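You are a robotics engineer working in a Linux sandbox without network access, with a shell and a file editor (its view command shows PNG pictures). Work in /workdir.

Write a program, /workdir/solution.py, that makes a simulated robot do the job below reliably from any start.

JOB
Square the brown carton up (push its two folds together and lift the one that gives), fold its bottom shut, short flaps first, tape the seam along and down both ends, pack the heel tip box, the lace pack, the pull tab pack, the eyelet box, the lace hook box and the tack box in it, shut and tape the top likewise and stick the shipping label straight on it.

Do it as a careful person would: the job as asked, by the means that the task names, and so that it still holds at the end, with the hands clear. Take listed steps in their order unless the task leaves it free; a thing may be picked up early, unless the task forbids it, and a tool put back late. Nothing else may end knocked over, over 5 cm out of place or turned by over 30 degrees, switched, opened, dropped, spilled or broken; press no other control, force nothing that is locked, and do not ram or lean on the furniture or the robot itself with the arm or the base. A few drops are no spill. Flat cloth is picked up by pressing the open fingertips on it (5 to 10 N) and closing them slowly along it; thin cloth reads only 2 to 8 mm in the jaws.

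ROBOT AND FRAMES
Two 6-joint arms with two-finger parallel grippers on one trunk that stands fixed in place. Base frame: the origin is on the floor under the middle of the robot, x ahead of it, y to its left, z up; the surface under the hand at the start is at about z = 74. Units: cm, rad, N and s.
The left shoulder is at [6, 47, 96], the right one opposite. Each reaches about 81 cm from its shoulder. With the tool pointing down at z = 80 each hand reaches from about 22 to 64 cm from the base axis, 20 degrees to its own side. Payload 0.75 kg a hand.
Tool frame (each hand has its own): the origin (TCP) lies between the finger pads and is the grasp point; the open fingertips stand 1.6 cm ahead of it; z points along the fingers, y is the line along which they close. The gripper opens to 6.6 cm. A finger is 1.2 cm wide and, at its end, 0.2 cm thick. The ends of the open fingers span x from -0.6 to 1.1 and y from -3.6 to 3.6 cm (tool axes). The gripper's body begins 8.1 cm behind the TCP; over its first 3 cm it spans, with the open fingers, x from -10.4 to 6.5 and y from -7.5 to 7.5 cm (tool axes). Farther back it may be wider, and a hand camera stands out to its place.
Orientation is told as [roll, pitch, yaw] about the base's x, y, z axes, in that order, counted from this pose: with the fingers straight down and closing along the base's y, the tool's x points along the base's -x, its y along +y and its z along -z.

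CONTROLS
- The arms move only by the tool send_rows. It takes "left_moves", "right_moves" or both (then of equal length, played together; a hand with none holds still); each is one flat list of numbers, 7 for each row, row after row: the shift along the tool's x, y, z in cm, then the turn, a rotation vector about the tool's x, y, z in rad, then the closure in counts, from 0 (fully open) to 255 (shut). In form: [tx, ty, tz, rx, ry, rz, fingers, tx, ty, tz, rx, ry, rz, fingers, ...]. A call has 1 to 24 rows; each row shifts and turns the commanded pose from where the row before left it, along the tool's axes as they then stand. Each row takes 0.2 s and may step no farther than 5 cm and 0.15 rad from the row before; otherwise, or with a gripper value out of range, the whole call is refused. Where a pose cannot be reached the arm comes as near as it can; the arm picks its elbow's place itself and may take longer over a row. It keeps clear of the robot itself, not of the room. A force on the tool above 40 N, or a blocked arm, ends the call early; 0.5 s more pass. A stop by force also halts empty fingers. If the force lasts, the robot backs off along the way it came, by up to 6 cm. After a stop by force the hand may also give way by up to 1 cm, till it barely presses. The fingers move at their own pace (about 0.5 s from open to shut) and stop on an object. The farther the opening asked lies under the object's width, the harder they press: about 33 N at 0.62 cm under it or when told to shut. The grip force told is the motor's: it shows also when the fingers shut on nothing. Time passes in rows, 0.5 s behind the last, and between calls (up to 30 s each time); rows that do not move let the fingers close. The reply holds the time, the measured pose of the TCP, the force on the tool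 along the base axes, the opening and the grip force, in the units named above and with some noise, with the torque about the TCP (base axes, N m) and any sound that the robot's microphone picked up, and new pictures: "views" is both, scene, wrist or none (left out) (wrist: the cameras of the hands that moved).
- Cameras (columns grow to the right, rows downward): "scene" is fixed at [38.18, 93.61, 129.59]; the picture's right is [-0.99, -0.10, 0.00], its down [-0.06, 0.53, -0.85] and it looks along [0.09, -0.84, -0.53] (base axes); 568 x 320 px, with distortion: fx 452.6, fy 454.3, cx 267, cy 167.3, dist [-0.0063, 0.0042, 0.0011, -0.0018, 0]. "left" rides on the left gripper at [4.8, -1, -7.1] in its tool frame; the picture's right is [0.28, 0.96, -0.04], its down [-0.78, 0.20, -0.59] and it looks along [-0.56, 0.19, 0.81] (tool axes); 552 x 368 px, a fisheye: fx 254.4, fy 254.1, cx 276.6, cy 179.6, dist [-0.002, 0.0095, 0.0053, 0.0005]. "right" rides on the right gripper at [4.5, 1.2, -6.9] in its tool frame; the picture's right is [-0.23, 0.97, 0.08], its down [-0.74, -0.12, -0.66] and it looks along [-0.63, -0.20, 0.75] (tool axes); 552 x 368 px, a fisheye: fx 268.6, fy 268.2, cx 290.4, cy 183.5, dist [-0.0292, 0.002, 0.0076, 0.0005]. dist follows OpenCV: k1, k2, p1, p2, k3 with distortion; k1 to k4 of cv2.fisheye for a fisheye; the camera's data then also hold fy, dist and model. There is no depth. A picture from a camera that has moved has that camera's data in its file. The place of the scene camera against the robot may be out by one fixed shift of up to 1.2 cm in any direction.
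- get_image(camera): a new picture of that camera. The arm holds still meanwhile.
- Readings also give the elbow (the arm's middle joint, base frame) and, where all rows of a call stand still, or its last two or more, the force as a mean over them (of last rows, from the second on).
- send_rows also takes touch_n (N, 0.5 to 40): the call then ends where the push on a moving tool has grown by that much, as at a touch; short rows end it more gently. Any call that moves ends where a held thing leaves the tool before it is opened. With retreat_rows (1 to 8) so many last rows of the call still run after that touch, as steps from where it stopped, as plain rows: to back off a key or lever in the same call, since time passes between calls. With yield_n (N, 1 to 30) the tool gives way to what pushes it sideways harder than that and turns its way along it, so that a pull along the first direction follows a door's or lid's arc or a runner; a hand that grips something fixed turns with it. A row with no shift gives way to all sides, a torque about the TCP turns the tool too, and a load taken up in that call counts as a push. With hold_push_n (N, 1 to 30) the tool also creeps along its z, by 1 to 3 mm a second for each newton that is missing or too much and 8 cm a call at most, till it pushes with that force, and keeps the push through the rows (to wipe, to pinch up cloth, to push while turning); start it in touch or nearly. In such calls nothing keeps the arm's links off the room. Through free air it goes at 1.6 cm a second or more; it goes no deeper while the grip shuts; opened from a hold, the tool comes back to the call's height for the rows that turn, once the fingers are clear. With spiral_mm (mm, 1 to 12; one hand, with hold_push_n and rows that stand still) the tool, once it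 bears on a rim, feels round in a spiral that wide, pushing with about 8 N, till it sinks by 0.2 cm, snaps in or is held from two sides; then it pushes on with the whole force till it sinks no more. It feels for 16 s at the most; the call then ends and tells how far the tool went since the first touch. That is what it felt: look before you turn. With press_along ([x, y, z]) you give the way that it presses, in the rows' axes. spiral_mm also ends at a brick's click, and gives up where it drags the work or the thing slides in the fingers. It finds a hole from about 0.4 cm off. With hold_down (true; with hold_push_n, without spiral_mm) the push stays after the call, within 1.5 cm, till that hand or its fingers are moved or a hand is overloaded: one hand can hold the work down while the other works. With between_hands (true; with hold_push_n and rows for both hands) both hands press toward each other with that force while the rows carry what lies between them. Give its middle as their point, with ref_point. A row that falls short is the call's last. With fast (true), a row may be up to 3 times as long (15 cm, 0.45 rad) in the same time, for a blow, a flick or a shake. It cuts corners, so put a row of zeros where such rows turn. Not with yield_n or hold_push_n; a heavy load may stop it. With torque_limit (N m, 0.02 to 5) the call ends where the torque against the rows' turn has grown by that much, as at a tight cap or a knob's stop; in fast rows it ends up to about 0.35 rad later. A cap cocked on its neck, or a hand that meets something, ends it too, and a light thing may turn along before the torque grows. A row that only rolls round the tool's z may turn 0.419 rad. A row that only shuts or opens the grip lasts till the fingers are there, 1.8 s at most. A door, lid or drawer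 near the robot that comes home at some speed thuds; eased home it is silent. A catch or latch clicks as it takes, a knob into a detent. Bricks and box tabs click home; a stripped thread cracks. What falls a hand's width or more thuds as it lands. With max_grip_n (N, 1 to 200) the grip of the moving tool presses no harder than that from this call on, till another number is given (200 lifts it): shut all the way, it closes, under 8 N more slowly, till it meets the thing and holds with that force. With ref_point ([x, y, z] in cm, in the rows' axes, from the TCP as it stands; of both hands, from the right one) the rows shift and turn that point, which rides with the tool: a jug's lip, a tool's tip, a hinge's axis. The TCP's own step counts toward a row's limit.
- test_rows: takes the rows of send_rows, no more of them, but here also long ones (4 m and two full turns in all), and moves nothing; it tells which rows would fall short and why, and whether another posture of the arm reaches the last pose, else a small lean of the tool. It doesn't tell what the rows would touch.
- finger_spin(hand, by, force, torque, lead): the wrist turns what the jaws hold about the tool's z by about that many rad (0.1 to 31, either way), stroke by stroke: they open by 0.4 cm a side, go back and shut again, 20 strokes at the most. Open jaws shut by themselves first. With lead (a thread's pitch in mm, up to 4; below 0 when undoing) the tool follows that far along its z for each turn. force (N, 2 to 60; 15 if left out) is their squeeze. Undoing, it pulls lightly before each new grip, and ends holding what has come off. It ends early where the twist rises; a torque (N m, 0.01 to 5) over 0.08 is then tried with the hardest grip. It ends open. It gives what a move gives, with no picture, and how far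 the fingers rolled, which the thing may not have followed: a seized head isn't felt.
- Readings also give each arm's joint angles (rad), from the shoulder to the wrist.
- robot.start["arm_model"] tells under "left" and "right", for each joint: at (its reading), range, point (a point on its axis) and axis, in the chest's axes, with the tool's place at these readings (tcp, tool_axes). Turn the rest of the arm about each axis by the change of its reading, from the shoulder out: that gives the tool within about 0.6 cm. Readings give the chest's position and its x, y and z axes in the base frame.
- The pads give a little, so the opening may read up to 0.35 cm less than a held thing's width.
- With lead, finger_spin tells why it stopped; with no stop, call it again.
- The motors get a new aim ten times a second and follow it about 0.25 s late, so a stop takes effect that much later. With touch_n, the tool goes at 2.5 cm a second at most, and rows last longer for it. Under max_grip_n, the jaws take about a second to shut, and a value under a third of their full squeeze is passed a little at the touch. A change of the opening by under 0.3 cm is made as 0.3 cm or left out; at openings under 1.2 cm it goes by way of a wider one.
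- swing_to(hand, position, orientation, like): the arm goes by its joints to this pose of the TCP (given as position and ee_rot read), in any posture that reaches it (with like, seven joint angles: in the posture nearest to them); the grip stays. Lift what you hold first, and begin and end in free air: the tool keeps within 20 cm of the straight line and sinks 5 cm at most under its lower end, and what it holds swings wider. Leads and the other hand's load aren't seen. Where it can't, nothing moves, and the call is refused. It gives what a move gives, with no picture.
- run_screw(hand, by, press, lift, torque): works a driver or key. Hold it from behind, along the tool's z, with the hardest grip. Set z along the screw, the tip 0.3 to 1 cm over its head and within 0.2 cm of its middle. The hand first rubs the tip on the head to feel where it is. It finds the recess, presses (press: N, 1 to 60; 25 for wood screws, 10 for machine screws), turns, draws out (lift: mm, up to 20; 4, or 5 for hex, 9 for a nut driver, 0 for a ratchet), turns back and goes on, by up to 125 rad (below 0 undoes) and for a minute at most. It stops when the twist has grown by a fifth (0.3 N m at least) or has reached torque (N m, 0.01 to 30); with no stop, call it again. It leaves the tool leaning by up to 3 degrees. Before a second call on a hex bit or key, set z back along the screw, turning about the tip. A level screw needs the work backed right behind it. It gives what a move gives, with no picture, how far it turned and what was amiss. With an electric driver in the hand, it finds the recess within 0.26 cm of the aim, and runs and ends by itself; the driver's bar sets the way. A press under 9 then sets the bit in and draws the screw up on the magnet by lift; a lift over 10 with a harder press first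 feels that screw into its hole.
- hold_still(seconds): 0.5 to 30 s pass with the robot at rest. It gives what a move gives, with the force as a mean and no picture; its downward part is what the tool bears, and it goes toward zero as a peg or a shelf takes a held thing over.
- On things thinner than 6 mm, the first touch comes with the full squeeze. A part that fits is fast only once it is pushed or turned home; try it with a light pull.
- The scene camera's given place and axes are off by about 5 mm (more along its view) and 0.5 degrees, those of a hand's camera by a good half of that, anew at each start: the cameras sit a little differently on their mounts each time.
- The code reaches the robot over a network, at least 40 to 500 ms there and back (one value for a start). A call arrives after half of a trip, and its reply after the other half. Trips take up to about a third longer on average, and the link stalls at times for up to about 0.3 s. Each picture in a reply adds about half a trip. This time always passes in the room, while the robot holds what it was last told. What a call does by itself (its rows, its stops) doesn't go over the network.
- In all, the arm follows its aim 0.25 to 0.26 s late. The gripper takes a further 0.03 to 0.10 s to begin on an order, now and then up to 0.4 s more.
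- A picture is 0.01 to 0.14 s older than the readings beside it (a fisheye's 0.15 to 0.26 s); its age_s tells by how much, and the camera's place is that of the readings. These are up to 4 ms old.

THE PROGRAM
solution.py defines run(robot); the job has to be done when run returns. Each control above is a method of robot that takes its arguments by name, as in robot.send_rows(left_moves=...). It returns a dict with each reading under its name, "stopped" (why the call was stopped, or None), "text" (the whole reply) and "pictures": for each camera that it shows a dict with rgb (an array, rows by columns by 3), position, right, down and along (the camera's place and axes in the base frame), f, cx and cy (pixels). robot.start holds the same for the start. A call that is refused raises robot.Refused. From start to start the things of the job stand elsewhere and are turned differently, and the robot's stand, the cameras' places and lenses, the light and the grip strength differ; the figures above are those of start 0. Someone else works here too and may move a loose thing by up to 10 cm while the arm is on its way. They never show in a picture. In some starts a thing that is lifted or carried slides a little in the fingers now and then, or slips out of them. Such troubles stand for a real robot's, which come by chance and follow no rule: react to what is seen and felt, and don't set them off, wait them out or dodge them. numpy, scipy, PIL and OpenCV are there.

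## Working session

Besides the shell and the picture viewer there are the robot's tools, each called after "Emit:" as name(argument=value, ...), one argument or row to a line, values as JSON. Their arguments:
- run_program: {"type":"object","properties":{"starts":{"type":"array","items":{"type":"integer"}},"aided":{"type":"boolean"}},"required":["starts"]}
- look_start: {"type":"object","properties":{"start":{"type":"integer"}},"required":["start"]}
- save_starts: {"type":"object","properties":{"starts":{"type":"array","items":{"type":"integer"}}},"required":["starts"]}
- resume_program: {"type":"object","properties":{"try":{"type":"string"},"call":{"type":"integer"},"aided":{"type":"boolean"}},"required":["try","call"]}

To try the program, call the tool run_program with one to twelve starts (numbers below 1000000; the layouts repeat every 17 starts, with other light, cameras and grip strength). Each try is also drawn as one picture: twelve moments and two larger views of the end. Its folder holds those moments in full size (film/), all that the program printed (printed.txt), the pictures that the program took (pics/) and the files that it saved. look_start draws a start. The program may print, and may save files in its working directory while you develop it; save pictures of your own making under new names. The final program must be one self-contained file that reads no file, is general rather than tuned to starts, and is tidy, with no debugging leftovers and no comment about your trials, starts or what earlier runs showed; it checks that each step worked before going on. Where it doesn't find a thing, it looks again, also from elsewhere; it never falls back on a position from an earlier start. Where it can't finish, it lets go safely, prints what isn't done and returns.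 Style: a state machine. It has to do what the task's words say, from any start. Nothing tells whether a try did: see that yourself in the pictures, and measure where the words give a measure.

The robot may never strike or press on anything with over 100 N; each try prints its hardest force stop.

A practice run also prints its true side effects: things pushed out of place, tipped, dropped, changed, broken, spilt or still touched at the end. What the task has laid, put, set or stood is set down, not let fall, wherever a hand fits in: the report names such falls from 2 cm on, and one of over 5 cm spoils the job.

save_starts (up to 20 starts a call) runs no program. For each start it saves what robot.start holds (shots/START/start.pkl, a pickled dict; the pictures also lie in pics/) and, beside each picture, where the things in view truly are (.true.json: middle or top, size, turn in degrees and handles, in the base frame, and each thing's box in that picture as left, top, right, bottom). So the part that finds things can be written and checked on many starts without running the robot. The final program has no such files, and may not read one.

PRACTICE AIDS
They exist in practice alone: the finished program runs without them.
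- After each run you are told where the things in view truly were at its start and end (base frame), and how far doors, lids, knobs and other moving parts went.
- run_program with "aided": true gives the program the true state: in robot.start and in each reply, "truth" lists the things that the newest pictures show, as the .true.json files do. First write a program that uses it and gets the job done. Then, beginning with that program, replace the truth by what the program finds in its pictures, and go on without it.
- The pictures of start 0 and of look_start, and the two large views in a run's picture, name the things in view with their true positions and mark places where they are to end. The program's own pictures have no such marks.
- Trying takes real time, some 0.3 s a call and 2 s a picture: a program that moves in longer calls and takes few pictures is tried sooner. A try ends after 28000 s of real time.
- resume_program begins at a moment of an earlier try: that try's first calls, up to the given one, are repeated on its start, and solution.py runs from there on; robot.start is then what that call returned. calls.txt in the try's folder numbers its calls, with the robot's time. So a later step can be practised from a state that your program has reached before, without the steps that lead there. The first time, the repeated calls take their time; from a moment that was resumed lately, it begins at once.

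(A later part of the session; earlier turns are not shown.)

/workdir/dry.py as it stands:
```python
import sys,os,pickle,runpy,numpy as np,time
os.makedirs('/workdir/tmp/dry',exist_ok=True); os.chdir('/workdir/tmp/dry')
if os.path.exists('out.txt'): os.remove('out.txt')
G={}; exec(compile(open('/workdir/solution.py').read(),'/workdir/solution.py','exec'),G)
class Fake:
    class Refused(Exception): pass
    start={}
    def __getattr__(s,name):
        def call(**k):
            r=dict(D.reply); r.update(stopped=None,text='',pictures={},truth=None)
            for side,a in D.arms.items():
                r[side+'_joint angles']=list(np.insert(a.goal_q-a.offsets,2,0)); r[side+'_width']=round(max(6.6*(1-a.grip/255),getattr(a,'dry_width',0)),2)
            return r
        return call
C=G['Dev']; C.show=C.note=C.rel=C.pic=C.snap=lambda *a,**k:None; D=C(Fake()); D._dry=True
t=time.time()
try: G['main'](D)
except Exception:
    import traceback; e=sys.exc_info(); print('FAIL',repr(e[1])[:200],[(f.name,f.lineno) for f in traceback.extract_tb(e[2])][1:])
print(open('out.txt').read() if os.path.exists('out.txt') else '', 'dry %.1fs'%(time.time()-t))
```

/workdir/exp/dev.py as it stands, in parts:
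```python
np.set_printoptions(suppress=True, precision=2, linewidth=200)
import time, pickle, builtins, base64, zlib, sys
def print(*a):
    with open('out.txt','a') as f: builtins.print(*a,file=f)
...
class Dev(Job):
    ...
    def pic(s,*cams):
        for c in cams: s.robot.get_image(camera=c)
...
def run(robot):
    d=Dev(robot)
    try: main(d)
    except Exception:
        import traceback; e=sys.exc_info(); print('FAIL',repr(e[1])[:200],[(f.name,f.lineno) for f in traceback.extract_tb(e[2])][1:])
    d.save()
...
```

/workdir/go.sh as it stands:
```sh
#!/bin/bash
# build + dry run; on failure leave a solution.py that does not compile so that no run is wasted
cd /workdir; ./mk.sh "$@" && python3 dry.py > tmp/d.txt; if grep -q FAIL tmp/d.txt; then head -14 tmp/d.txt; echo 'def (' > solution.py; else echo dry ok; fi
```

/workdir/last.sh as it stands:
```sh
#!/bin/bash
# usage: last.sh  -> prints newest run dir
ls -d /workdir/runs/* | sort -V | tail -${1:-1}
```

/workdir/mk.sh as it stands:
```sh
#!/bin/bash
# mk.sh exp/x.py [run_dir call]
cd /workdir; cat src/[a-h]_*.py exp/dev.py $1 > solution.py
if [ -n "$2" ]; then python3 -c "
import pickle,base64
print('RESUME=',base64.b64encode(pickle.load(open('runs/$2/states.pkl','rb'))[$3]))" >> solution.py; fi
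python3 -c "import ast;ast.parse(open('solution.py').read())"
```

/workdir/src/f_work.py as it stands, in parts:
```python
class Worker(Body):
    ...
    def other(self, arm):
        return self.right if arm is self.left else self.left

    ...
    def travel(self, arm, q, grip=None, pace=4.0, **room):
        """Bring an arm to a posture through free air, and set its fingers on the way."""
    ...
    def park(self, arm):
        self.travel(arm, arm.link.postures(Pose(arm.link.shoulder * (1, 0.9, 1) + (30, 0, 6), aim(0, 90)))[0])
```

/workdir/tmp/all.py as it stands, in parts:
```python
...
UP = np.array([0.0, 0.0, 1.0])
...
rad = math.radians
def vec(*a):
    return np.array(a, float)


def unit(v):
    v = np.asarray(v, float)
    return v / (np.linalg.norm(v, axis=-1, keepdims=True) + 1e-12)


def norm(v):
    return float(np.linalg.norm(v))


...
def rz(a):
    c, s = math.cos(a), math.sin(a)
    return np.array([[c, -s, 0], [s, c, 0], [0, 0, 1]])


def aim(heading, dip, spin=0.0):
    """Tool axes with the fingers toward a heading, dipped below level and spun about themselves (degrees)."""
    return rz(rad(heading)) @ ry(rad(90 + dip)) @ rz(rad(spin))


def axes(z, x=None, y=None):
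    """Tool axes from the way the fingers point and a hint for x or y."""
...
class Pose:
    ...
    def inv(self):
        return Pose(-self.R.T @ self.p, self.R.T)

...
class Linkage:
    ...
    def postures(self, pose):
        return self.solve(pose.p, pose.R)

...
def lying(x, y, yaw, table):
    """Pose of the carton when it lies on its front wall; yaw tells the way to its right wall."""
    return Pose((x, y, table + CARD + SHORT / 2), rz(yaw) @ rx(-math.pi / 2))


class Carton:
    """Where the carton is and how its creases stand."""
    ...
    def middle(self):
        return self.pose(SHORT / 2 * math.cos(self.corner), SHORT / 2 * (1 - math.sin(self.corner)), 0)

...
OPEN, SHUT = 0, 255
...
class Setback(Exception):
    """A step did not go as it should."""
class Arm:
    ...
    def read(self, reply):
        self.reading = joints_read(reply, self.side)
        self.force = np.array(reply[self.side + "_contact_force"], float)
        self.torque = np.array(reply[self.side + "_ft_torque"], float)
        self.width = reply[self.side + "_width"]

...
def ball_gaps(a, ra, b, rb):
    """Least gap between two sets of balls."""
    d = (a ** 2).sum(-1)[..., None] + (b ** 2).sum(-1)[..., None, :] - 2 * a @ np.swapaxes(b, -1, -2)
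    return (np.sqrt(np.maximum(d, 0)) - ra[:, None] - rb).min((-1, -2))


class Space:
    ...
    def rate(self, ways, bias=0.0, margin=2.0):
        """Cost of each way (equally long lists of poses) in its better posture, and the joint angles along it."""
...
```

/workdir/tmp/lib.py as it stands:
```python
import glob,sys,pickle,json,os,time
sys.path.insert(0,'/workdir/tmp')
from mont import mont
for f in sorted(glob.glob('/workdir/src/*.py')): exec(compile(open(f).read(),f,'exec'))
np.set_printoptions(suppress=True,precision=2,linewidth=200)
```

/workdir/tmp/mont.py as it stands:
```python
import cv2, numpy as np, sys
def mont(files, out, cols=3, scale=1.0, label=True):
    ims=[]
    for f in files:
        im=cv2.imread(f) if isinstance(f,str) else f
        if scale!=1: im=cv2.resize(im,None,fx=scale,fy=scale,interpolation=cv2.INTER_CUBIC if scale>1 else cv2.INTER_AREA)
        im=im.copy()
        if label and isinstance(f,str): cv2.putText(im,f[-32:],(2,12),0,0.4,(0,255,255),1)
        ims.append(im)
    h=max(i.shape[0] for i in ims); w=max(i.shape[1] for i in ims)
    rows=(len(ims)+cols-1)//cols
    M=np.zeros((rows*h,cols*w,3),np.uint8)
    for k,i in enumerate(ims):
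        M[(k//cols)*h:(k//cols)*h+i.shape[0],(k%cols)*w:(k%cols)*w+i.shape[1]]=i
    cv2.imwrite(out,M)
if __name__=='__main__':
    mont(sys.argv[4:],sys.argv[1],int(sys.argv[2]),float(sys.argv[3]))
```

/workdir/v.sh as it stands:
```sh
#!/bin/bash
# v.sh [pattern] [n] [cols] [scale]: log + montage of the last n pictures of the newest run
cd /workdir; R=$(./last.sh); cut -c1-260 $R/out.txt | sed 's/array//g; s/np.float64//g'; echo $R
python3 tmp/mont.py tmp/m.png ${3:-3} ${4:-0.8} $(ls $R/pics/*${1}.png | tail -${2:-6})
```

Emit:
resume_program(
  try="068_start0",
  call=236,
  aided=true,
)

```text
start 0: the program ran to its end; ended at 366 s after 26 calls; force stops 0; side effects: none; picture: runs/069_start0/film.png
truly, at the start (base frame, cm): brown carton middle [41.6, 9.6, 74.2], turned -88.0 degrees; heel tip box middle [66.9, 41.7, 76.5], turned 143.0 degrees; brown carton inside top [37.1, 9.5, 82.9], turned -88.0 degrees; lace pack middle [59.4, 33.4, 75.9], turned 64.0 degrees; pull tab pack middle [72.6, 34.2, 75.8], turned 44.0 degrees; eyelet box middle [52.0, 36.4, 76.2], turned 74.0 degrees; lace hook box middle [63.9, 26.4, 76.2], turned 145.0 degrees; tack box middle [59.4, 44.3, 76.1], turned 78.0 degrees; shipping label middle [62.0, -42.8, 81.6], turned -89.0 degrees; brown carton back bottom flap middle [32.7, -7.7, 75.2], turned to 0.0 degrees (shut 90.0, open 0.0); brown carton front bottom flap middle [32.2, 9.3, 74.2], turned to 0.0 degrees (shut 90.0, open 0.0); brown carton left bottom flap middle [32.5, 12.8, 74.9], turned to 0.0 degrees (shut 90.0, open 0.0); brown carton back wall middle [42.1, -7.4, 75.2], turned to 178.0 degrees (shut 90.0, open 0.0); brown carton left wall middle [41.5, 13.1, 74.9], turned to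 2.0 degrees (shut 90.0, open 0.0); brown carton back top flap middle [51.5, -7.1, 75.2], turned to 0.0 degrees (shut 90.0, open 0.0); brown carton front top flap middle [51.0, 9.9, 74.2], turned to 0.0 degrees (shut 90.0, open 0.0)
truly, at the end (base frame, cm): brown carton middle [37.1, -16.2, 87.7], turned -36.0 degrees; heel tip box middle [66.9, 41.7, 76.5], turned 143.0 degrees; brown carton inside top [42.2, -9.2, 92.1], turned -36.0 degrees; lace pack middle [59.4, 33.4, 75.9], turned 64.0 degrees; pull tab pack middle [72.6, 34.2, 75.8], turned 44.0 degrees; eyelet box middle [52.0, 36.4, 76.2], turned 74.0 degrees; lace hook box middle [63.9, 26.4, 76.2], turned 145.0 degrees; tack box middle [59.4, 44.3, 76.1], turned 78.0 degrees; shipping label middle [40.0, -12.4, 92.9], turned -126.0 degrees; brown carton front bottom flap middle [39.6, -12.7, 92.7], turned to 90.2 degrees (shut 90.0, open 0.0); brown carton left bottom flap middle [35.8, -4.6, 92.4], turned to 90.0 degrees (shut 90.0, open 0.0); brown carton back bottom flap middle [44.7, -5.7, 92.7], turned to 90.3 degrees (shut 90.0, open 0.0); brown carton left wall middle [32.3, -2.0, 87.7], turned to 89.9 degrees (shut 90.0, open 0.0); brown carton back wall middle [47.3, -2.2, 87.7], turned to 90.1 degrees (shut 90.0, open 0.0); brown carton left top flap middle [32.3, -2.0, 78.7], turned to -0.0 degrees (shut 90.0, open 0.0); brown carton back top flap middle [47.2, -2.3, 78.3], turned to 1.8 degrees (shut 90.0, open 0.0)
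truly, parts that move: brown carton back bottom flap turns from 90 (shut) to 0 (open) degrees: 0 at the start, 0 to 90.3 on the way, 90.3 at the end; brown carton front bottom flap turns from 90 (shut) to 0 (open) degrees: 0 at the start, 0 to 90.2 on the way, 90.2 at the end; brown carton left bottom flap turns from 90 (shut) to 0 (open) degrees: 0 at the start, 0 to 90 on the way, 90 at the end; brown carton back wall turns from 90 (shut) to 0 (open) degrees: 178 at the start, 90.1 to 178 on the way, 90.1 at the end; brown carton left wall turns from 90 (shut) to 0 (open) degrees: 2 at the start, 2 to 89.9 on the way, 89.9 at the end; brown carton back top flap turns from 90 (shut) to 0 (open) degrees: 0 at the start, -0.2 to 1.8 on the way, 1.8 at the end; brown carton front top flap turns from 90 (shut) to 0 (open) degrees: 0 at the start, -0.7 to 1.2 on the way, -0.7 at the end; brown carton left top flap turns from 90 (shut) to 0 (open) degrees: -0 at the start, -0 to -0 on the way, -0 at the end
```

```bash
cd /workdir && ./v.sh '' 9 5 0.5
```

```text
(0, -4.5, 140, 50, 270) 0.31229400627608994
#241 open r tip[37.2 -9.9 94.5] e[-0.06  0.1   0.16] er[ 0.2 -0.2  0.1] F[ 2. -0. -8.] w1.4
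     [0.03 0.05 0.75] -126.0 8 [-0.05  1.65]
#244 back r tip[36.5 -9.4 94.4] e[ 0.04 -0.02  0.03] er[-0.   0.   0.3] F[ -4. -17.  -0.] w1.4
     [-0.11  0.07 -0.05] -126.0 0 [-0.05  0.05]
#247 back r tip[35.5 -8.8 94.4] e[-0.09 -0.06  0.03] er[ 0.  -0.   0.4] F[ -5. -16.   0.] w1.4
     [-0.11  0.07 -0.05] -126.0 0 [-0.05  0.05]
#250 back r tip[33.5 -7.2 95.1] e[-0.07  0.14  0.05] er[ 0.1 -0.2  0.3] F[ -4. -17.  -1.] w1.4
     [-0.05 -0.01 -0.05] -126.0 0 [-0.05  0.05]
#253 off r tip[ 32.8  -6.8 101.3] e[ 0.01 -0.09  0.22] er[ 0.2 -0.  -0. ] F[ 1. -1. -8.] w1.4
     [-0.05 -0.01 -0.05] -126.0 0 [-0.05  0.05]
#261 pressed r tip[ 37.8 -10.5  96.3] e[-0.07  0.04  0.26] er[ 0.1 -0.5  0.4] F[ 1. -1. -9.] w3.01
     [-0.21  0.37 -0.05] -126.0 0 [-0.05  0.05]
    TRUE mid[42.9 -9.2 87.8] x[ 0.81 -0.59 -0.  ] z[-0.  0. -1.] corner 89.9 flaps[90 90 90 90 -1  0  2  0]
/workdir/runs/069_start0
```

View /workdir/tmp/m.png

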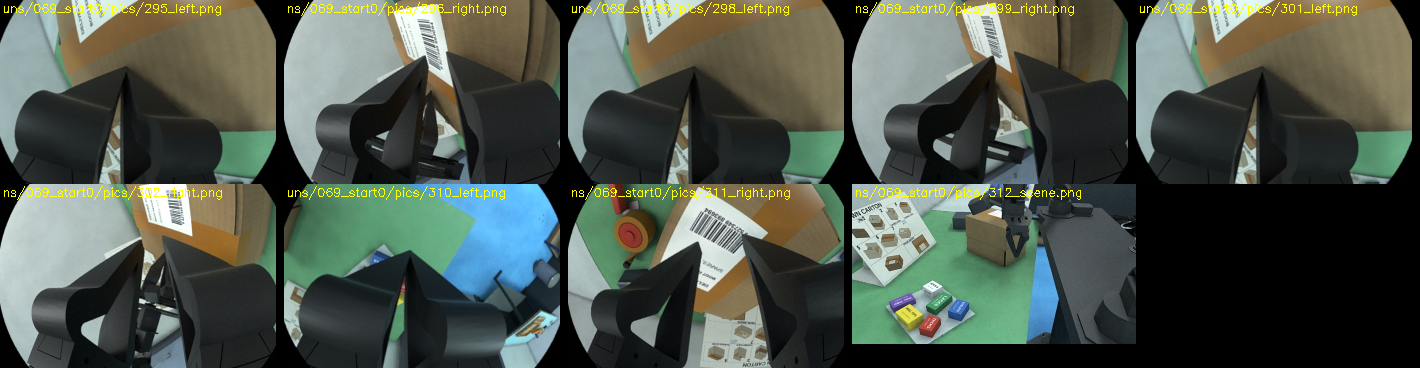

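```bash
cd /workdir && python3 - <<'E'
import cv2,numpy as np,glob
def m(cam,out,s):
    I=[]
    for k in list(range(17))+[20,31,48]:
        i=cv2.imread(glob.glob(f'shots/{k}/pics/*{cam}.png')[0]); i=cv2.resize(i,s,interpolation=cv2.INTER_AREA); cv2.putText(i,str(k),(2,14),0,.5,(0,255,255),2); I.append(i)
    cv2.imwrite(out,np.vstack([np.hstack(I[i:i+4]) for i in range(0,20,4)]))
m('scene','tmp/m.png',(440,248))
E
cat tmp/cal3.py | head -120; cat tmp/L.py
```

```text
import lib
from lib import *
from cal2 import jac
def edges(cam,B,r):
    if not hasattr(cam,'ch'):
        im=cv2.GaussianBlur(cam.rgb.astype(np.float32),(0,0),0.6); cam.im=im
        cam.ch=np.log((im[...,0]+8)/(im[...,1]+8))
        cam.dark=cv2.dilate(cv2.morphologyEx((im.max(2)<0.45*np.percentile(im.max(2),75)).astype(np.float32),cv2.MORPH_OPEN,np.ones((7,7))),np.ones((7,7)))
    idx,loc,uv,n,beh=B.contour(cam,0.7); k=np.isinf(beh); idx,loc,uv,n=idx[k],loc[k],uv[k],n[k]
    s=np.arange(-r-3,r+3.1,0.5); q=uv[:,None]+n[:,None]*s[None,:,None]
    pr=sample(cam.ch,q); g=-np.gradient(pr,axis=1)*(1-sample(cam.dark,q))
    if r>4: g*=(np.roll(pr,-5,1)<-0.03)*(np.roll(pr,5,1)>0.02)
    g[:,:5]=0;g[:,-5:]=0
    j=np.clip(g.argmax(1),5,len(s)-6); a=np.arange(len(j)); ok=g[a,j]>0.02
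    w=np.maximum(0,-np.gradient(pr,axis=1))[a[:,None],j[:,None]+np.arange(-4,5)]**2; off=s[j]+0.5*(w*np.arange(-4,5)).sum(1)/(w.sum(1)+1e-9)
    return idx[ok],loc[ok],(uv+n*off[:,None])[ok],n[ok]
from scipy.optimize import least_squares
for s in (0,3,12):
    log=pickle.load(open(f'/workdir/runs/006_start{s}/log.pkl','rb'))
    T={t['name']:t for l in log for t in (l[3].get('truth') or [])}
    a=np.array(T['brown carton back wall']['pivot']);b=np.array(T['brown carton left wall']['centre']); c=T['brown carton']
    c0=vec(*c['centre'][:2],math.atan2(*(a-b)[1::-1]),c['foot_top_z'][0])
    V=[]
    for n,tag,cmd,r in log:
        for k,p in (r.get('pictures') or {}).items():
            cam=Camera(p); L=Linkage(k,(6,47 if k=='left' else -47,96)); q=joints_read(r,k); V.append([k,cam,L,q,L.frames(q)[2].inv()*cam.pose,jac(L,q)[2]])
    sg=np.r_[[2,2,.1,1],([.04,.015,.015,.06,.04,.06]+[.2]*3+[.005]*3)*2,[0.5,1e-9,.005,.005,.02,.02,.1],[.3,.3,.3]]
    x=np.zeros(len(sg))
    def setup(x):
        lib.INSET[:]=0.3+x[35:37]; lib.FLAP=8.63+x[37]
        for k,cam,L,q,m,tau in V:
            o=x[4:16] if k=='left' else x[16:28]
            cam.pose=L.frames(q+o[:6]+x[29:35]*tau)[2]*Pose(m.p+o[6:9],turn(o[9:])@m.R)
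        return carton_boxes(lying(*(c0+x[:4])),rad(2))
    for r in (45,30,15,6,3,3):
        B=setup(x); E=[edges(v[1],B,r) for v in V]; h0=B.half.copy()
        def res(x):
            B=setup(x); return np.concatenate([((v[1].project(B.place(i,l*B.half[i]/h0[i]))-t)*n).sum(1)+x[28] for v,(i,l,t,n) in zip(V,E)])
        r0=res(x); J=np.array([(res(x+e*sg*1e-2)-r0)/1e-2 for e in np.eye(len(x))]).T; d=np.zeros(len(x))
        for _ in range(8):
            sc=max(.5,r/5); w=1/(1+((r0+J@d)/sc)**2)/sc**2/4
            d=np.linalg.solve(J.T@(J*w[:,None])+np.eye(len(x)),-J.T@(w*r0)-x/sg)
        x=x+d*sg
    print(s,len(r0),'med',np.median(np.abs(res(x))).round(2),'carton',x[:4]*[1,1,57.3,1],'bias',x[28].round(2),'flex',np.degrees(x[29:35]),'dims',x[35:])
    for o in (x[4:16],x[16:28]): print('   ',np.degrees(o[:6]),o[6:9],np.degrees(o[9:]))
    print('    mount jitter',np.std([v[4].p for v in V if v[0]=='left'],0))
import sys,glob,os,pickle
_src=''.join(open(f).read() for f in sorted(glob.glob('/workdir/src/[a-h]_*.py'))+['/workdir/exp/dev.py'])
open('/workdir/tmp/all.py','w').write(_src)
exec(compile(_src,'/workdir/tmp/all.py','exec'))
del print
```

View /workdir/tmp/m.png

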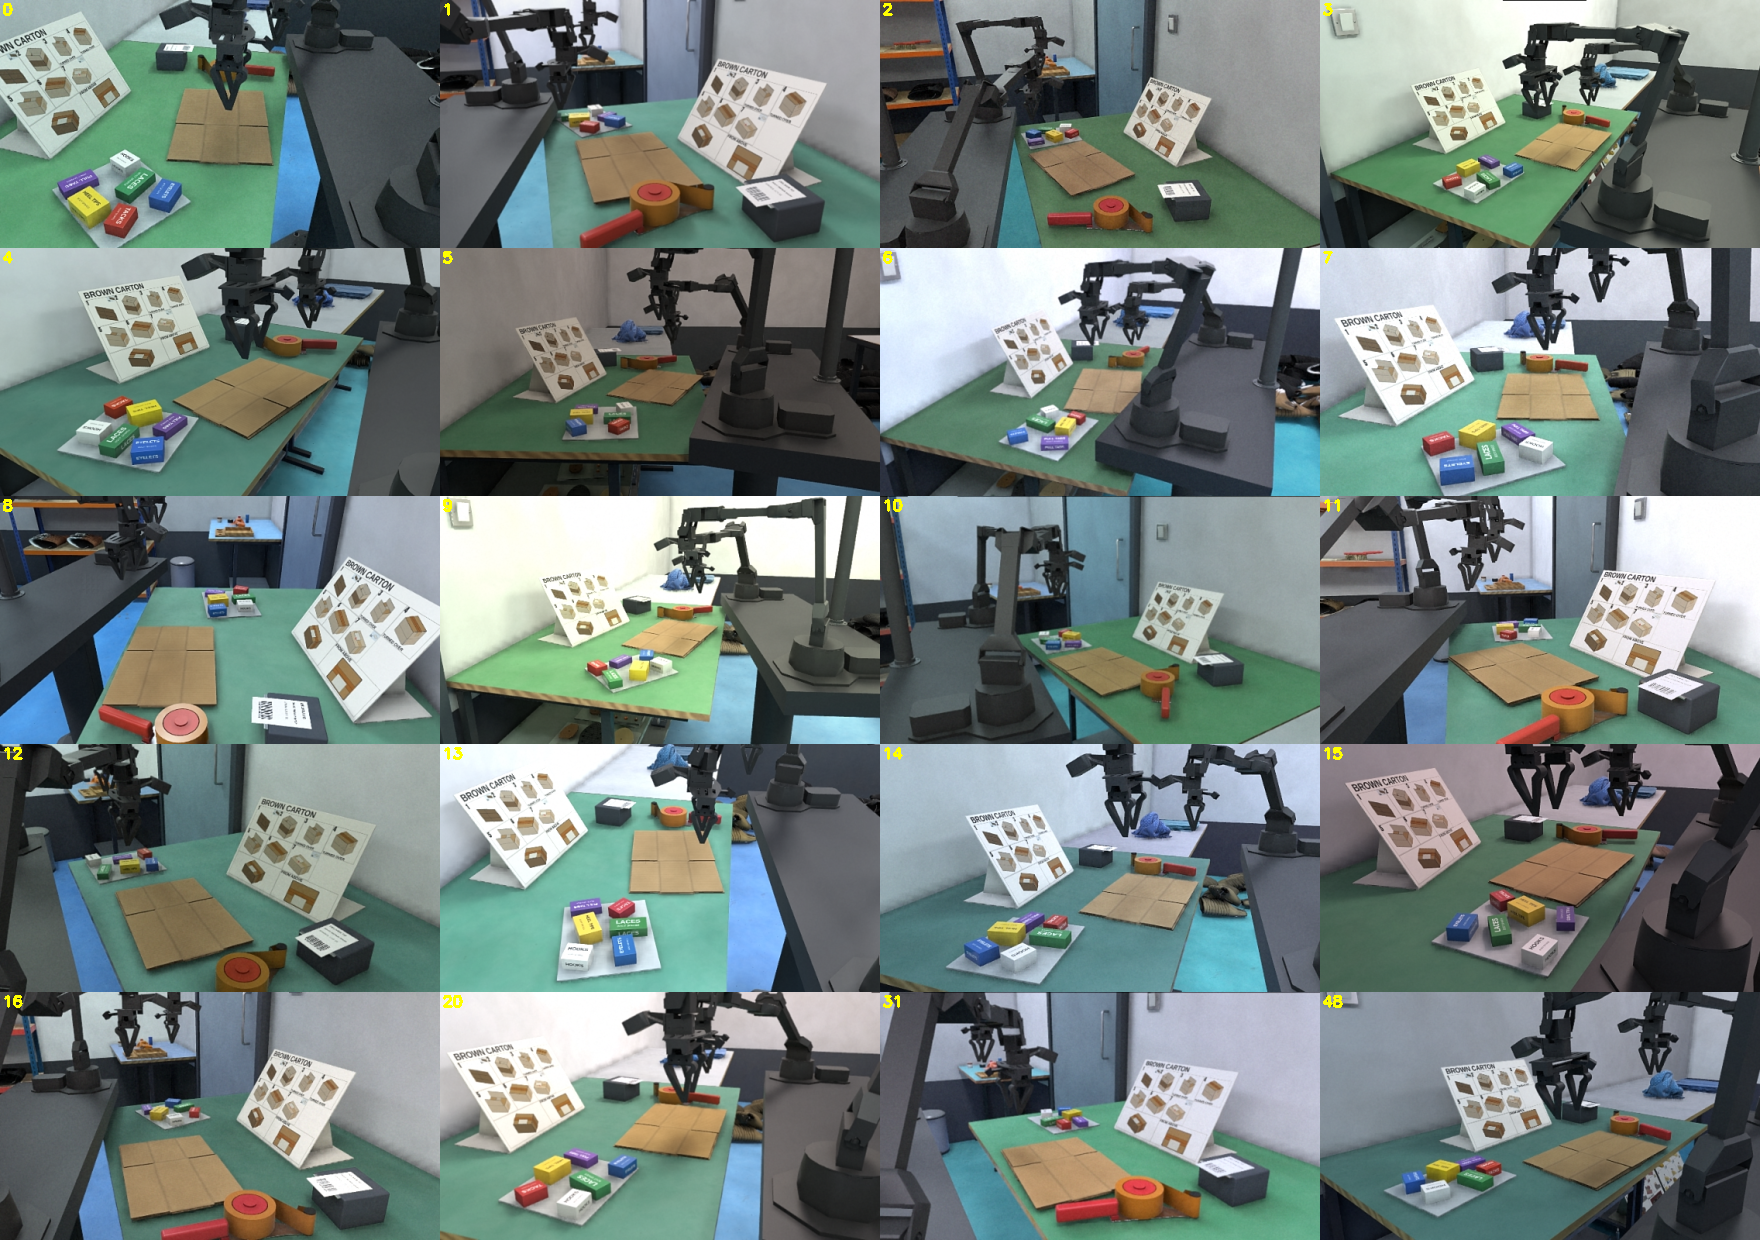

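```bash
cd /workdir && (cd tmp; python3 cal3.py 2>&1 | grep med); python3 - <<'E'
import pickle,numpy as np
P=[[pickle.load(open(f'shots/{k}/start.pkl','rb'))[s+'_position'] for s in('left','right')] for k in list(range(18))+[20,21,26,31,34,38,48]]
print(np.min(P,0),np.max(P,0))
E
cat > src/e_see.py <<'E'


class View(Camera):
    """A picture as the program uses it: with the posture it was taken in, its colours, and what of the robot is in it."""
    COARSE = 4

    def __init__(self, name, data, arms):
        super().__init__(data)
        self.name, self.given = name, self.pose
        self.arm = arms.get(name)
        if self.arm:
            self.reading = self.arm.reading
            self.given = self.arm.link.frames(self.reading)[2].inv() * self.pose
E
python3 - <<'E'
s=open('/workdir/src/f_work.py').read()
s+='''
    def picture(self, name):
        return self.robot.get_image(camera=name)

    def glances(self, arm, target, away, dips=(25, 40, 55, 70, 85)):
        """Postures in which the hand's camera has a free view of a place: their costs, angles and lines of sight."""
        s = arm.link.sign
        gaze, eye = axes(vec(-0.27, -0.13 * s, 0.95), x=vec(1, 0, 0)).T, vec(4.65, 1.1 * s, -7)
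        lines = [aim(heading, dip) for dip in dips for heading in np.arange(0, 360, 22 / math.cos(rad(min(dip, 76))))]
        frames = [(line @ rz(roll), away * far) for line in lines for roll in np.arange(10) * math.pi / 5 for far in (0.85, 1, 1.25)]
        sight, far = np.array([R[:, 2] for R, _ in frames]), np.array([d for _, d in frames])
        space = self.space(arm, width=6.6 if arm.grip != SHUT else None)
        cost, q = space.rate([[Pose(target - R[:, 2] * d - R @ gaze @ eye, R @ gaze)] for R, d in frames], 2 * np.abs(far / away - 1), 4.0)
        between = target - sight[:, None] * (far[:, None] * np.linspace(0.2, 1, 6))[..., None]
        cost += 3 * (ball_gaps(between, np.full(6, 3.0), *space.other) < 0)
        return cost, q[:, 0], sight

    def look(self, arm, target, away, sight=-UP):
        """A picture of a place from about this far, along about this line of sight."""
        cost, q, lines = self.glances(arm, target, away)
        cost += 8 * (1 - lines @ unit(sight)) + 0.15 * np.abs(q - arm.goal_q).sum(1)
        if cost.min() > 25:
            raise Setback("the %s hand finds no place to look from" % arm.side)
        self.travel(arm, q[cost.argmin()], OPEN)
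        return self.picture(arm.side)
'''
open('/workdir/src/f_work.py','w').write(s)
E
cat > exp/v1.py <<'E'
def main(d):
    d.table=74.0; d.things={'unknown':[(Pose((60,0,74)),(40,90,10)),(Pose((88,0,88)),(30,50,20))]}
    for y,x,dip in((42,36,84),(42,42,58),(15,42,60),(15,34,86)):
        for a in d.arms.values():
            d.travel(a,a.link.postures(Pose((x,-a.link.sign*y,108),aim(0,dip)))[0],OPEN)
        d.pic('left','right')
        if dip==84: d.pic('scene')
    if hasattr(d,'_dry'): d.T=pickle.load(open('/workdir/tmp/layouts.pkl','rb'))[1]
    t=d.T['brown carton']; d.carton=Carton(lying(*t['centre'][:2],rad(t['yaw']),d.table),rad(2)); mid=d.carton.middle()
    for a in d.arms.values():
        d.park(d.other(a))
        cost,q,sight=d.glances(a,mid,33,(40,55,70,85)); q=q[cost<2.0]; W=vec(2,2,2,1,1.3,.6); chosen=[a.goal_q]
        for _ in range(9): chosen.append(q[np.min([np.linalg.norm((q-c)*W,axis=1) for c in chosen],0).argmax()])
        chosen=chosen[1:]
        while chosen:
            c=chosen.pop(int(np.argmin([np.abs(c-a.goal_q).sum() for c in chosen]))); print(len(q),c); d.travel(a,c); d.pic(a.side)
    d.park(d.right); d.pic('scene')
    for n,a,away,S in(('spares board',d.left,27,((0,0,-1),(.3,.6,-1),(.3,-.6,-1))),('red tape gun',d.right,25,((0,0,-1),)),('shipping label',d.right,24,((.6,.5,-1),(.6,-.5,-1)))):
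        if n in d.T:
            for s in S: d.look(a,vec(*d.T[n]['centre']),away,s)
E
./go.sh exp/v1.py; cat tmp/d.txt
```

```text
[[ 29.72  16.48  97.13]
 [ 27.11 -10.41  94.55]] [[ 45.12  45.74 108.87]
 [ 35.37   3.7  106.4 ]]
dry okTraceback (most recent call last):
  File "/workdir/dry.py", line 15, in <module>
    C=G['Dev']; C.show=C.note=C.rel=C.pic=C.snap=lambda *a,**k:None; D=C(Fake()); D._dry=True
                                                                       ~^^^^^^^^
  File "/workdir/solution.py", line 1101, in __init__
    Job.__init__(s,spy); spy.hook=s.hook; spy.before=s.snap
    ~~~~~~~~~~~~^^^^^^^
  File "/workdir/solution.py", line 709, in __init__
    super().__init__(robot)
    ~~~~~~~~~~~~~~~~^^^^^^^
  File "/workdir/solution.py", line 508, in __init__
    self.arms = {side: Arm(side, robot.start) for side in SIDES}
                       ~~~^^^^^^^^^^^^^^^^^^^
  File "/workdir/solution.py", line 433, in __init__
    self.link = Linkage(side, np.add(start["chest position"], start["arm_model"][side]["point"][1]))
                                     ~~~~~^^^^^^^^^^^^^^^^^^
KeyError: 'chest position'
```

```bash
cd /workdir && sed -i "s#^    start={}#    start={} if 'RESUME' in G else pickle.load(open('/workdir/shots/%s/start.pkl'%(sys.argv[1:]+[1])[0],'rb'))#" dry.py && sed -i 's/python3 dry.py > tmp\/d.txt; if grep -q FAIL/python3 dry.py > tmp\/d.txt 2>\&1; if grep -qE "FAIL|Traceback"/' go.sh && ./go.sh exp/v1.py; cat tmp/d.txt; for k in 0 2 3 4 5 6 7 8 9 10 11 12 13 14 15 16; do python3 dry.py $k | grep FAIL; done
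```

```text
Traceback (most recent call last):
  File "/workdir/dry.py", line 15, in <module>
    C=G['Dev']; C.show=C.note=C.rel=C.pic=C.snap=lambda *a,**k:None; D=C(Fake()); D._dry=True
                                                                       ~^^^^^^^^
  File "/workdir/solution.py", line 1105, in __init__
    else: s.hook('start',spy.start)
          ~~~~~~^^^^^^^^^^^^^^^^^^^
  File "/workdir/solution.py", line 1124, in hook
    s._pics.append(dict(n=s.robot.n,cam=c,data=p,truth=r.get('truth'),arms=enc(s.arms),carton=enc(s.carton),table=s.table,things=enc(s.things),tag=sys._getframe(3).f_code.co_name))
                                                                                                                                                   ~~~~~~~~~~~~~^^^
ValueError: call stack is not deep enough
Traceback (most recent call last):
  File "/workdir/dry.py", line 15, in <module>
    C=G['Dev']; C.show=C.note=C.rel=C.pic=C.snap=lambda *a,**k:None; D=C(Fake()); D._dry=True
                                                                       ~^^^^^^^^
  File "/workdir/solution.py", line 1105, in __init__
    else: s.hook('start',spy.start)
          ~~~~~~^^^^^^^^^^^^^^^^^^^
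  File "/workdir/solution.py", line 1124, in hook
    s._pics.append(dict(n=s.robot.n,cam=c,data=p,truth=r.get('truth'),arms=enc(s.arms),carton=enc(s.carton),table=s.table,things=enc(s.things),tag=sys._getframe(3).f_code.co_name))
                                                                                                                                                   ~~~~~~~~~~~~~^^^
ValueError: call stack is not deep enoughTraceback (most recent call last):
  File "/workdir/dry.py", line 4, in <module>
    G={}; exec(compile(open('/workdir/solution.py').read(),'/workdir/solution.py','exec'),G)
               ~~~~~~~^^^^^^^^^^^^^^^^^^^^^^^^^^^^^^^^^^^^^^^^^^^^^^^^^^^^^^^^^^^^^^^^^^^
  File "/workdir/solution.py", line 1
    def (
        ^
SyntaxError: invalid syntax
Traceback (most recent call last):
  File "/workdir/dry.py", line 4, in <module>
    G={}; exec(compile(open('/workdir/solution.py').read(),'/workdir/solution.py','exec'),G)
               ~~~~~~~^^^^^^^^^^^^^^^^^^^^^^^^^^^^^^^^^^^^^^^^^^^^^^^^^^^^^^^^^^^^^^^^^^^
  File "/workdir/solution.py", line 1
    def (
        ^
SyntaxError: invalid syntax
Traceback (most recent call last):
  File "/workdir/dry.py", line 4, in <module>
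    G={}; exec(compile(open('/workdir/solution.py').read(),'/workdir/solution.py','exec'),G)
               ~~~~~~~^^^^^^^^^^^^^^^^^^^^^^^^^^^^^^^^^^^^^^^^^^^^^^^^^^^^^^^^^^^^^^^^^^^
  File "/workdir/solution.py", line 1
    def (
        ^
SyntaxError: invalid syntax
Traceback (most recent call last):
  File "/workdir/dry.py", line 4, in <module>
    G={}; exec(compile(open('/workdir/solution.py').read(),'/workdir/solution.py','exec'),G)
               ~~~~~~~^^^^^^^^^^^^^^^^^^^^^^^^^^^^^^^^^^^^^^^^^^^^^^^^^^^^^^^^^^^^^^^^^^^
  File "/workdir/solution.py", line 1
    def (
        ^
SyntaxError: invalid syntax
Traceback (most recent call last):
  File "/workdir/dry.py", line 4, in <module>
    G={}; exec(compile(open('/workdir/solution.py').read(),'/workdir/solution.py','exec'),G)
               ~~~~~~~^^^^^^^^^^^^^^^^^^^^^^^^^^^^^^^^^^^^^^^^^^^^^^^^^^^^^^^^^^^^^^^^^^^
  File "/workdir/solution.py", line 1
    def (
        ^
SyntaxError: invalid syntax
Traceback (most recent call last):
  File "/workdir/dry.py", line 4, in <module>
    G={}; exec(compile(open('/workdir/solution.py').read(),'/workdir/solution.py','exec'),G)
               ~~~~~~~^^^^^^^^^^^^^^^^^^^^^^^^^^^^^^^^^^^^^^^^^^^^^^^^^^^^^^^^^^^^^^^^^^^
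  File "/workdir/solution.py", line 1
    def (
        ^
SyntaxError: invalid syntax
Traceback (most recent call last):
  File "/workdir/dry.py", line 4, in <module>
    G={}; exec(compile(open('/workdir/solution.py').read(),'/workdir/solution.py','exec'),G)
               ~~~~~~~^^^^^^^^^^^^^^^^^^^^^^^^^^^^^^^^^^^^^^^^^^^^^^^^^^^^^^^^^^^^^^^^^^^
  File "/workdir/solution.py", line 1
    def (
        ^
SyntaxError: invalid syntax
Traceback (most recent call last):
  File "/workdir/dry.py", line 4, in <module>
    G={}; exec(compile(open('/workdir/solution.py').read(),'/workdir/solution.py','exec'),G)
               ~~~~~~~^^^^^^^^^^^^^^^^^^^^^^^^^^^^^^^^^^^^^^^^^^^^^^^^^^^^^^^^^^^^^^^^^^^
  File "/workdir/solution.py", line 1
    def (
        ^
SyntaxError: invalid syntax
Traceback (most recent call last):
  File "/workdir/dry.py", line 4, in <module>
    G={}; exec(compile(open('/workdir/solution.py').read(),'/workdir/solution.py','exec'),G)
               ~~~~~~~^^^^^^^^^^^^^^^^^^^^^^^^^^^^^^^^^^^^^^^^^^^^^^^^^^^^^^^^^^^^^^^^^^^
  File "/workdir/solution.py", line 1
    def (
        ^
SyntaxError: invalid syntax
Traceback (most recent call last):
  File "/workdir/dry.py", line 4, in <module>
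    G={}; exec(compile(open('/workdir/solution.py').read(),'/workdir/solution.py','exec'),G)
               ~~~~~~~^^^^^^^^^^^^^^^^^^^^^^^^^^^^^^^^^^^^^^^^^^^^^^^^^^^^^^^^^^^^^^^^^^^
  File "/workdir/solution.py", line 1
    def (
        ^
SyntaxError: invalid syntax
Traceback (most recent call last):
  File "/workdir/dry.py", line 4, in <module>
    G={}; exec(compile(open('/workdir/solution.py').read(),'/workdir/solution.py','exec'),G)
               ~~~~~~~^^^^^^^^^^^^^^^^^^^^^^^^^^^^^^^^^^^^^^^^^^^^^^^^^^^^^^^^^^^^^^^^^^^
  File "/workdir/solution.py", line 1
    def (
        ^
SyntaxError: invalid syntax
Traceback (most recent call last):
  File "/workdir/dry.py", line 4, in <module>
    G={}; exec(compile(open('/workdir/solution.py').read(),'/workdir/solution.py','exec'),G)
               ~~~~~~~^^^^^^^^^^^^^^^^^^^^^^^^^^^^^^^^^^^^^^^^^^^^^^^^^^^^^^^^^^^^^^^^^^^
  File "/workdir/solution.py", line 1
    def (
        ^
SyntaxError: invalid syntax
Traceback (most recent call last):
  File "/workdir/dry.py", line 4, in <module>
    G={}; exec(compile(open('/workdir/solution.py').read(),'/workdir/solution.py','exec'),G)
               ~~~~~~~^^^^^^^^^^^^^^^^^^^^^^^^^^^^^^^^^^^^^^^^^^^^^^^^^^^^^^^^^^^^^^^^^^^
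  File "/workdir/solution.py", line 1
    def (
        ^
SyntaxError: invalid syntax
Traceback (most recent call last):
  File "/workdir/dry.py", line 4, in <module>
    G={}; exec(compile(open('/workdir/solution.py').read(),'/workdir/solution.py','exec'),G)
               ~~~~~~~^^^^^^^^^^^^^^^^^^^^^^^^^^^^^^^^^^^^^^^^^^^^^^^^^^^^^^^^^^^^^^^^^^^
  File "/workdir/solution.py", line 1
    def (
        ^
SyntaxError: invalid syntax
Traceback (most recent call last):
  File "/workdir/dry.py", line 4, in <module>
    G={}; exec(compile(open('/workdir/solution.py').read(),'/workdir/solution.py','exec'),G)
               ~~~~~~~^^^^^^^^^^^^^^^^^^^^^^^^^^^^^^^^^^^^^^^^^^^^^^^^^^^^^^^^^^^^^^^^^^^
  File "/workdir/solution.py", line 1
    def (
        ^
SyntaxError: invalid syntax
Traceback (most recent call last):
  File "/workdir/dry.py", line 4, in <module>
    G={}; exec(compile(open('/workdir/solution.py').read(),'/workdir/solution.py','exec'),G)
               ~~~~~~~^^^^^^^^^^^^^^^^^^^^^^^^^^^^^^^^^^^^^^^^^^^^^^^^^^^^^^^^^^^^^^^^^^^
  File "/workdir/solution.py", line 1
    def (
        ^
SyntaxError: invalid syntax
```

```bash
cd /workdir && sed -i "s/tag=sys._getframe(3).f_code.co_name/tag=[f.name for f in traceback.extract_stack()[-8:-2]]/; s/^import time, pickle/import traceback, time, pickle/; s/import traceback; e=/e=/" exp/dev.py && ./go.sh exp/v1.py | tail -3; tail -20 tmp/d.txt; for k in 0 2 3 4 5 6 7 8 9 10 11 12 13 14 15 16; do python3 dry.py $k 2>&1| grep FAIL; done
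```

```text
dry ok
336 [ 0.9   0.09  2.16 -0.56  0.21  2.33]
336 [-0.04  0.26  1.84  0.98  1.13  2.25]
336 [ 0.1   0.33  1.51  0.59  1.35 -2.41]
336 [ 1.45  0.61  1.47 -1.01  1.29 -2.78]
336 [ 1.31 -0.42  2.77 -1.63  0.71 -0.49]
336 [ 0.3  -0.44  2.8   1.85  0.65 -0.25]
336 [ 1.42 -0.3   2.53  1.75 -0.62  0.24]
336 [ 0.87  0.52  1.05  2.96 -1.35 -0.03]
336 [ 0.04  0.23  1.74 -2.39 -1.15 -0.04]
165 [ 0.67  0.65  1.02  0.52  1.31 -0.2 ]
165 [ 0.68  0.3   1.84  0.68  0.47 -2.49]
165 [ 1.41  0.89  0.77 -0.85  1.37 -2.65]
165 [ 1.61  0.29  2.05 -1.46  1.06 -0.96]
165 [ 0.76  0.02  1.93 -2.81 -0.43 -0.09]
165 [ 1.29 -0.01  2.23  1.61 -0.33  0.14]
165 [ 1.49  0.89  0.94  2.15 -1.27  0.04]
165 [0.51 0.07 2.11 1.19 0.48 2.6 ]
165 [ 1.37  0.42  1.27 -0.63  1.05  2.76]
 dry 2.1s
```

```bash
cd /workdir && sed -i 's/^    d.table=74.0;/    d.anchor(d.left); d.anchor(d.right); d.table=74.0;/' exp/v1.py && ./go.sh exp/v1.py
```

```text
dry ok
```

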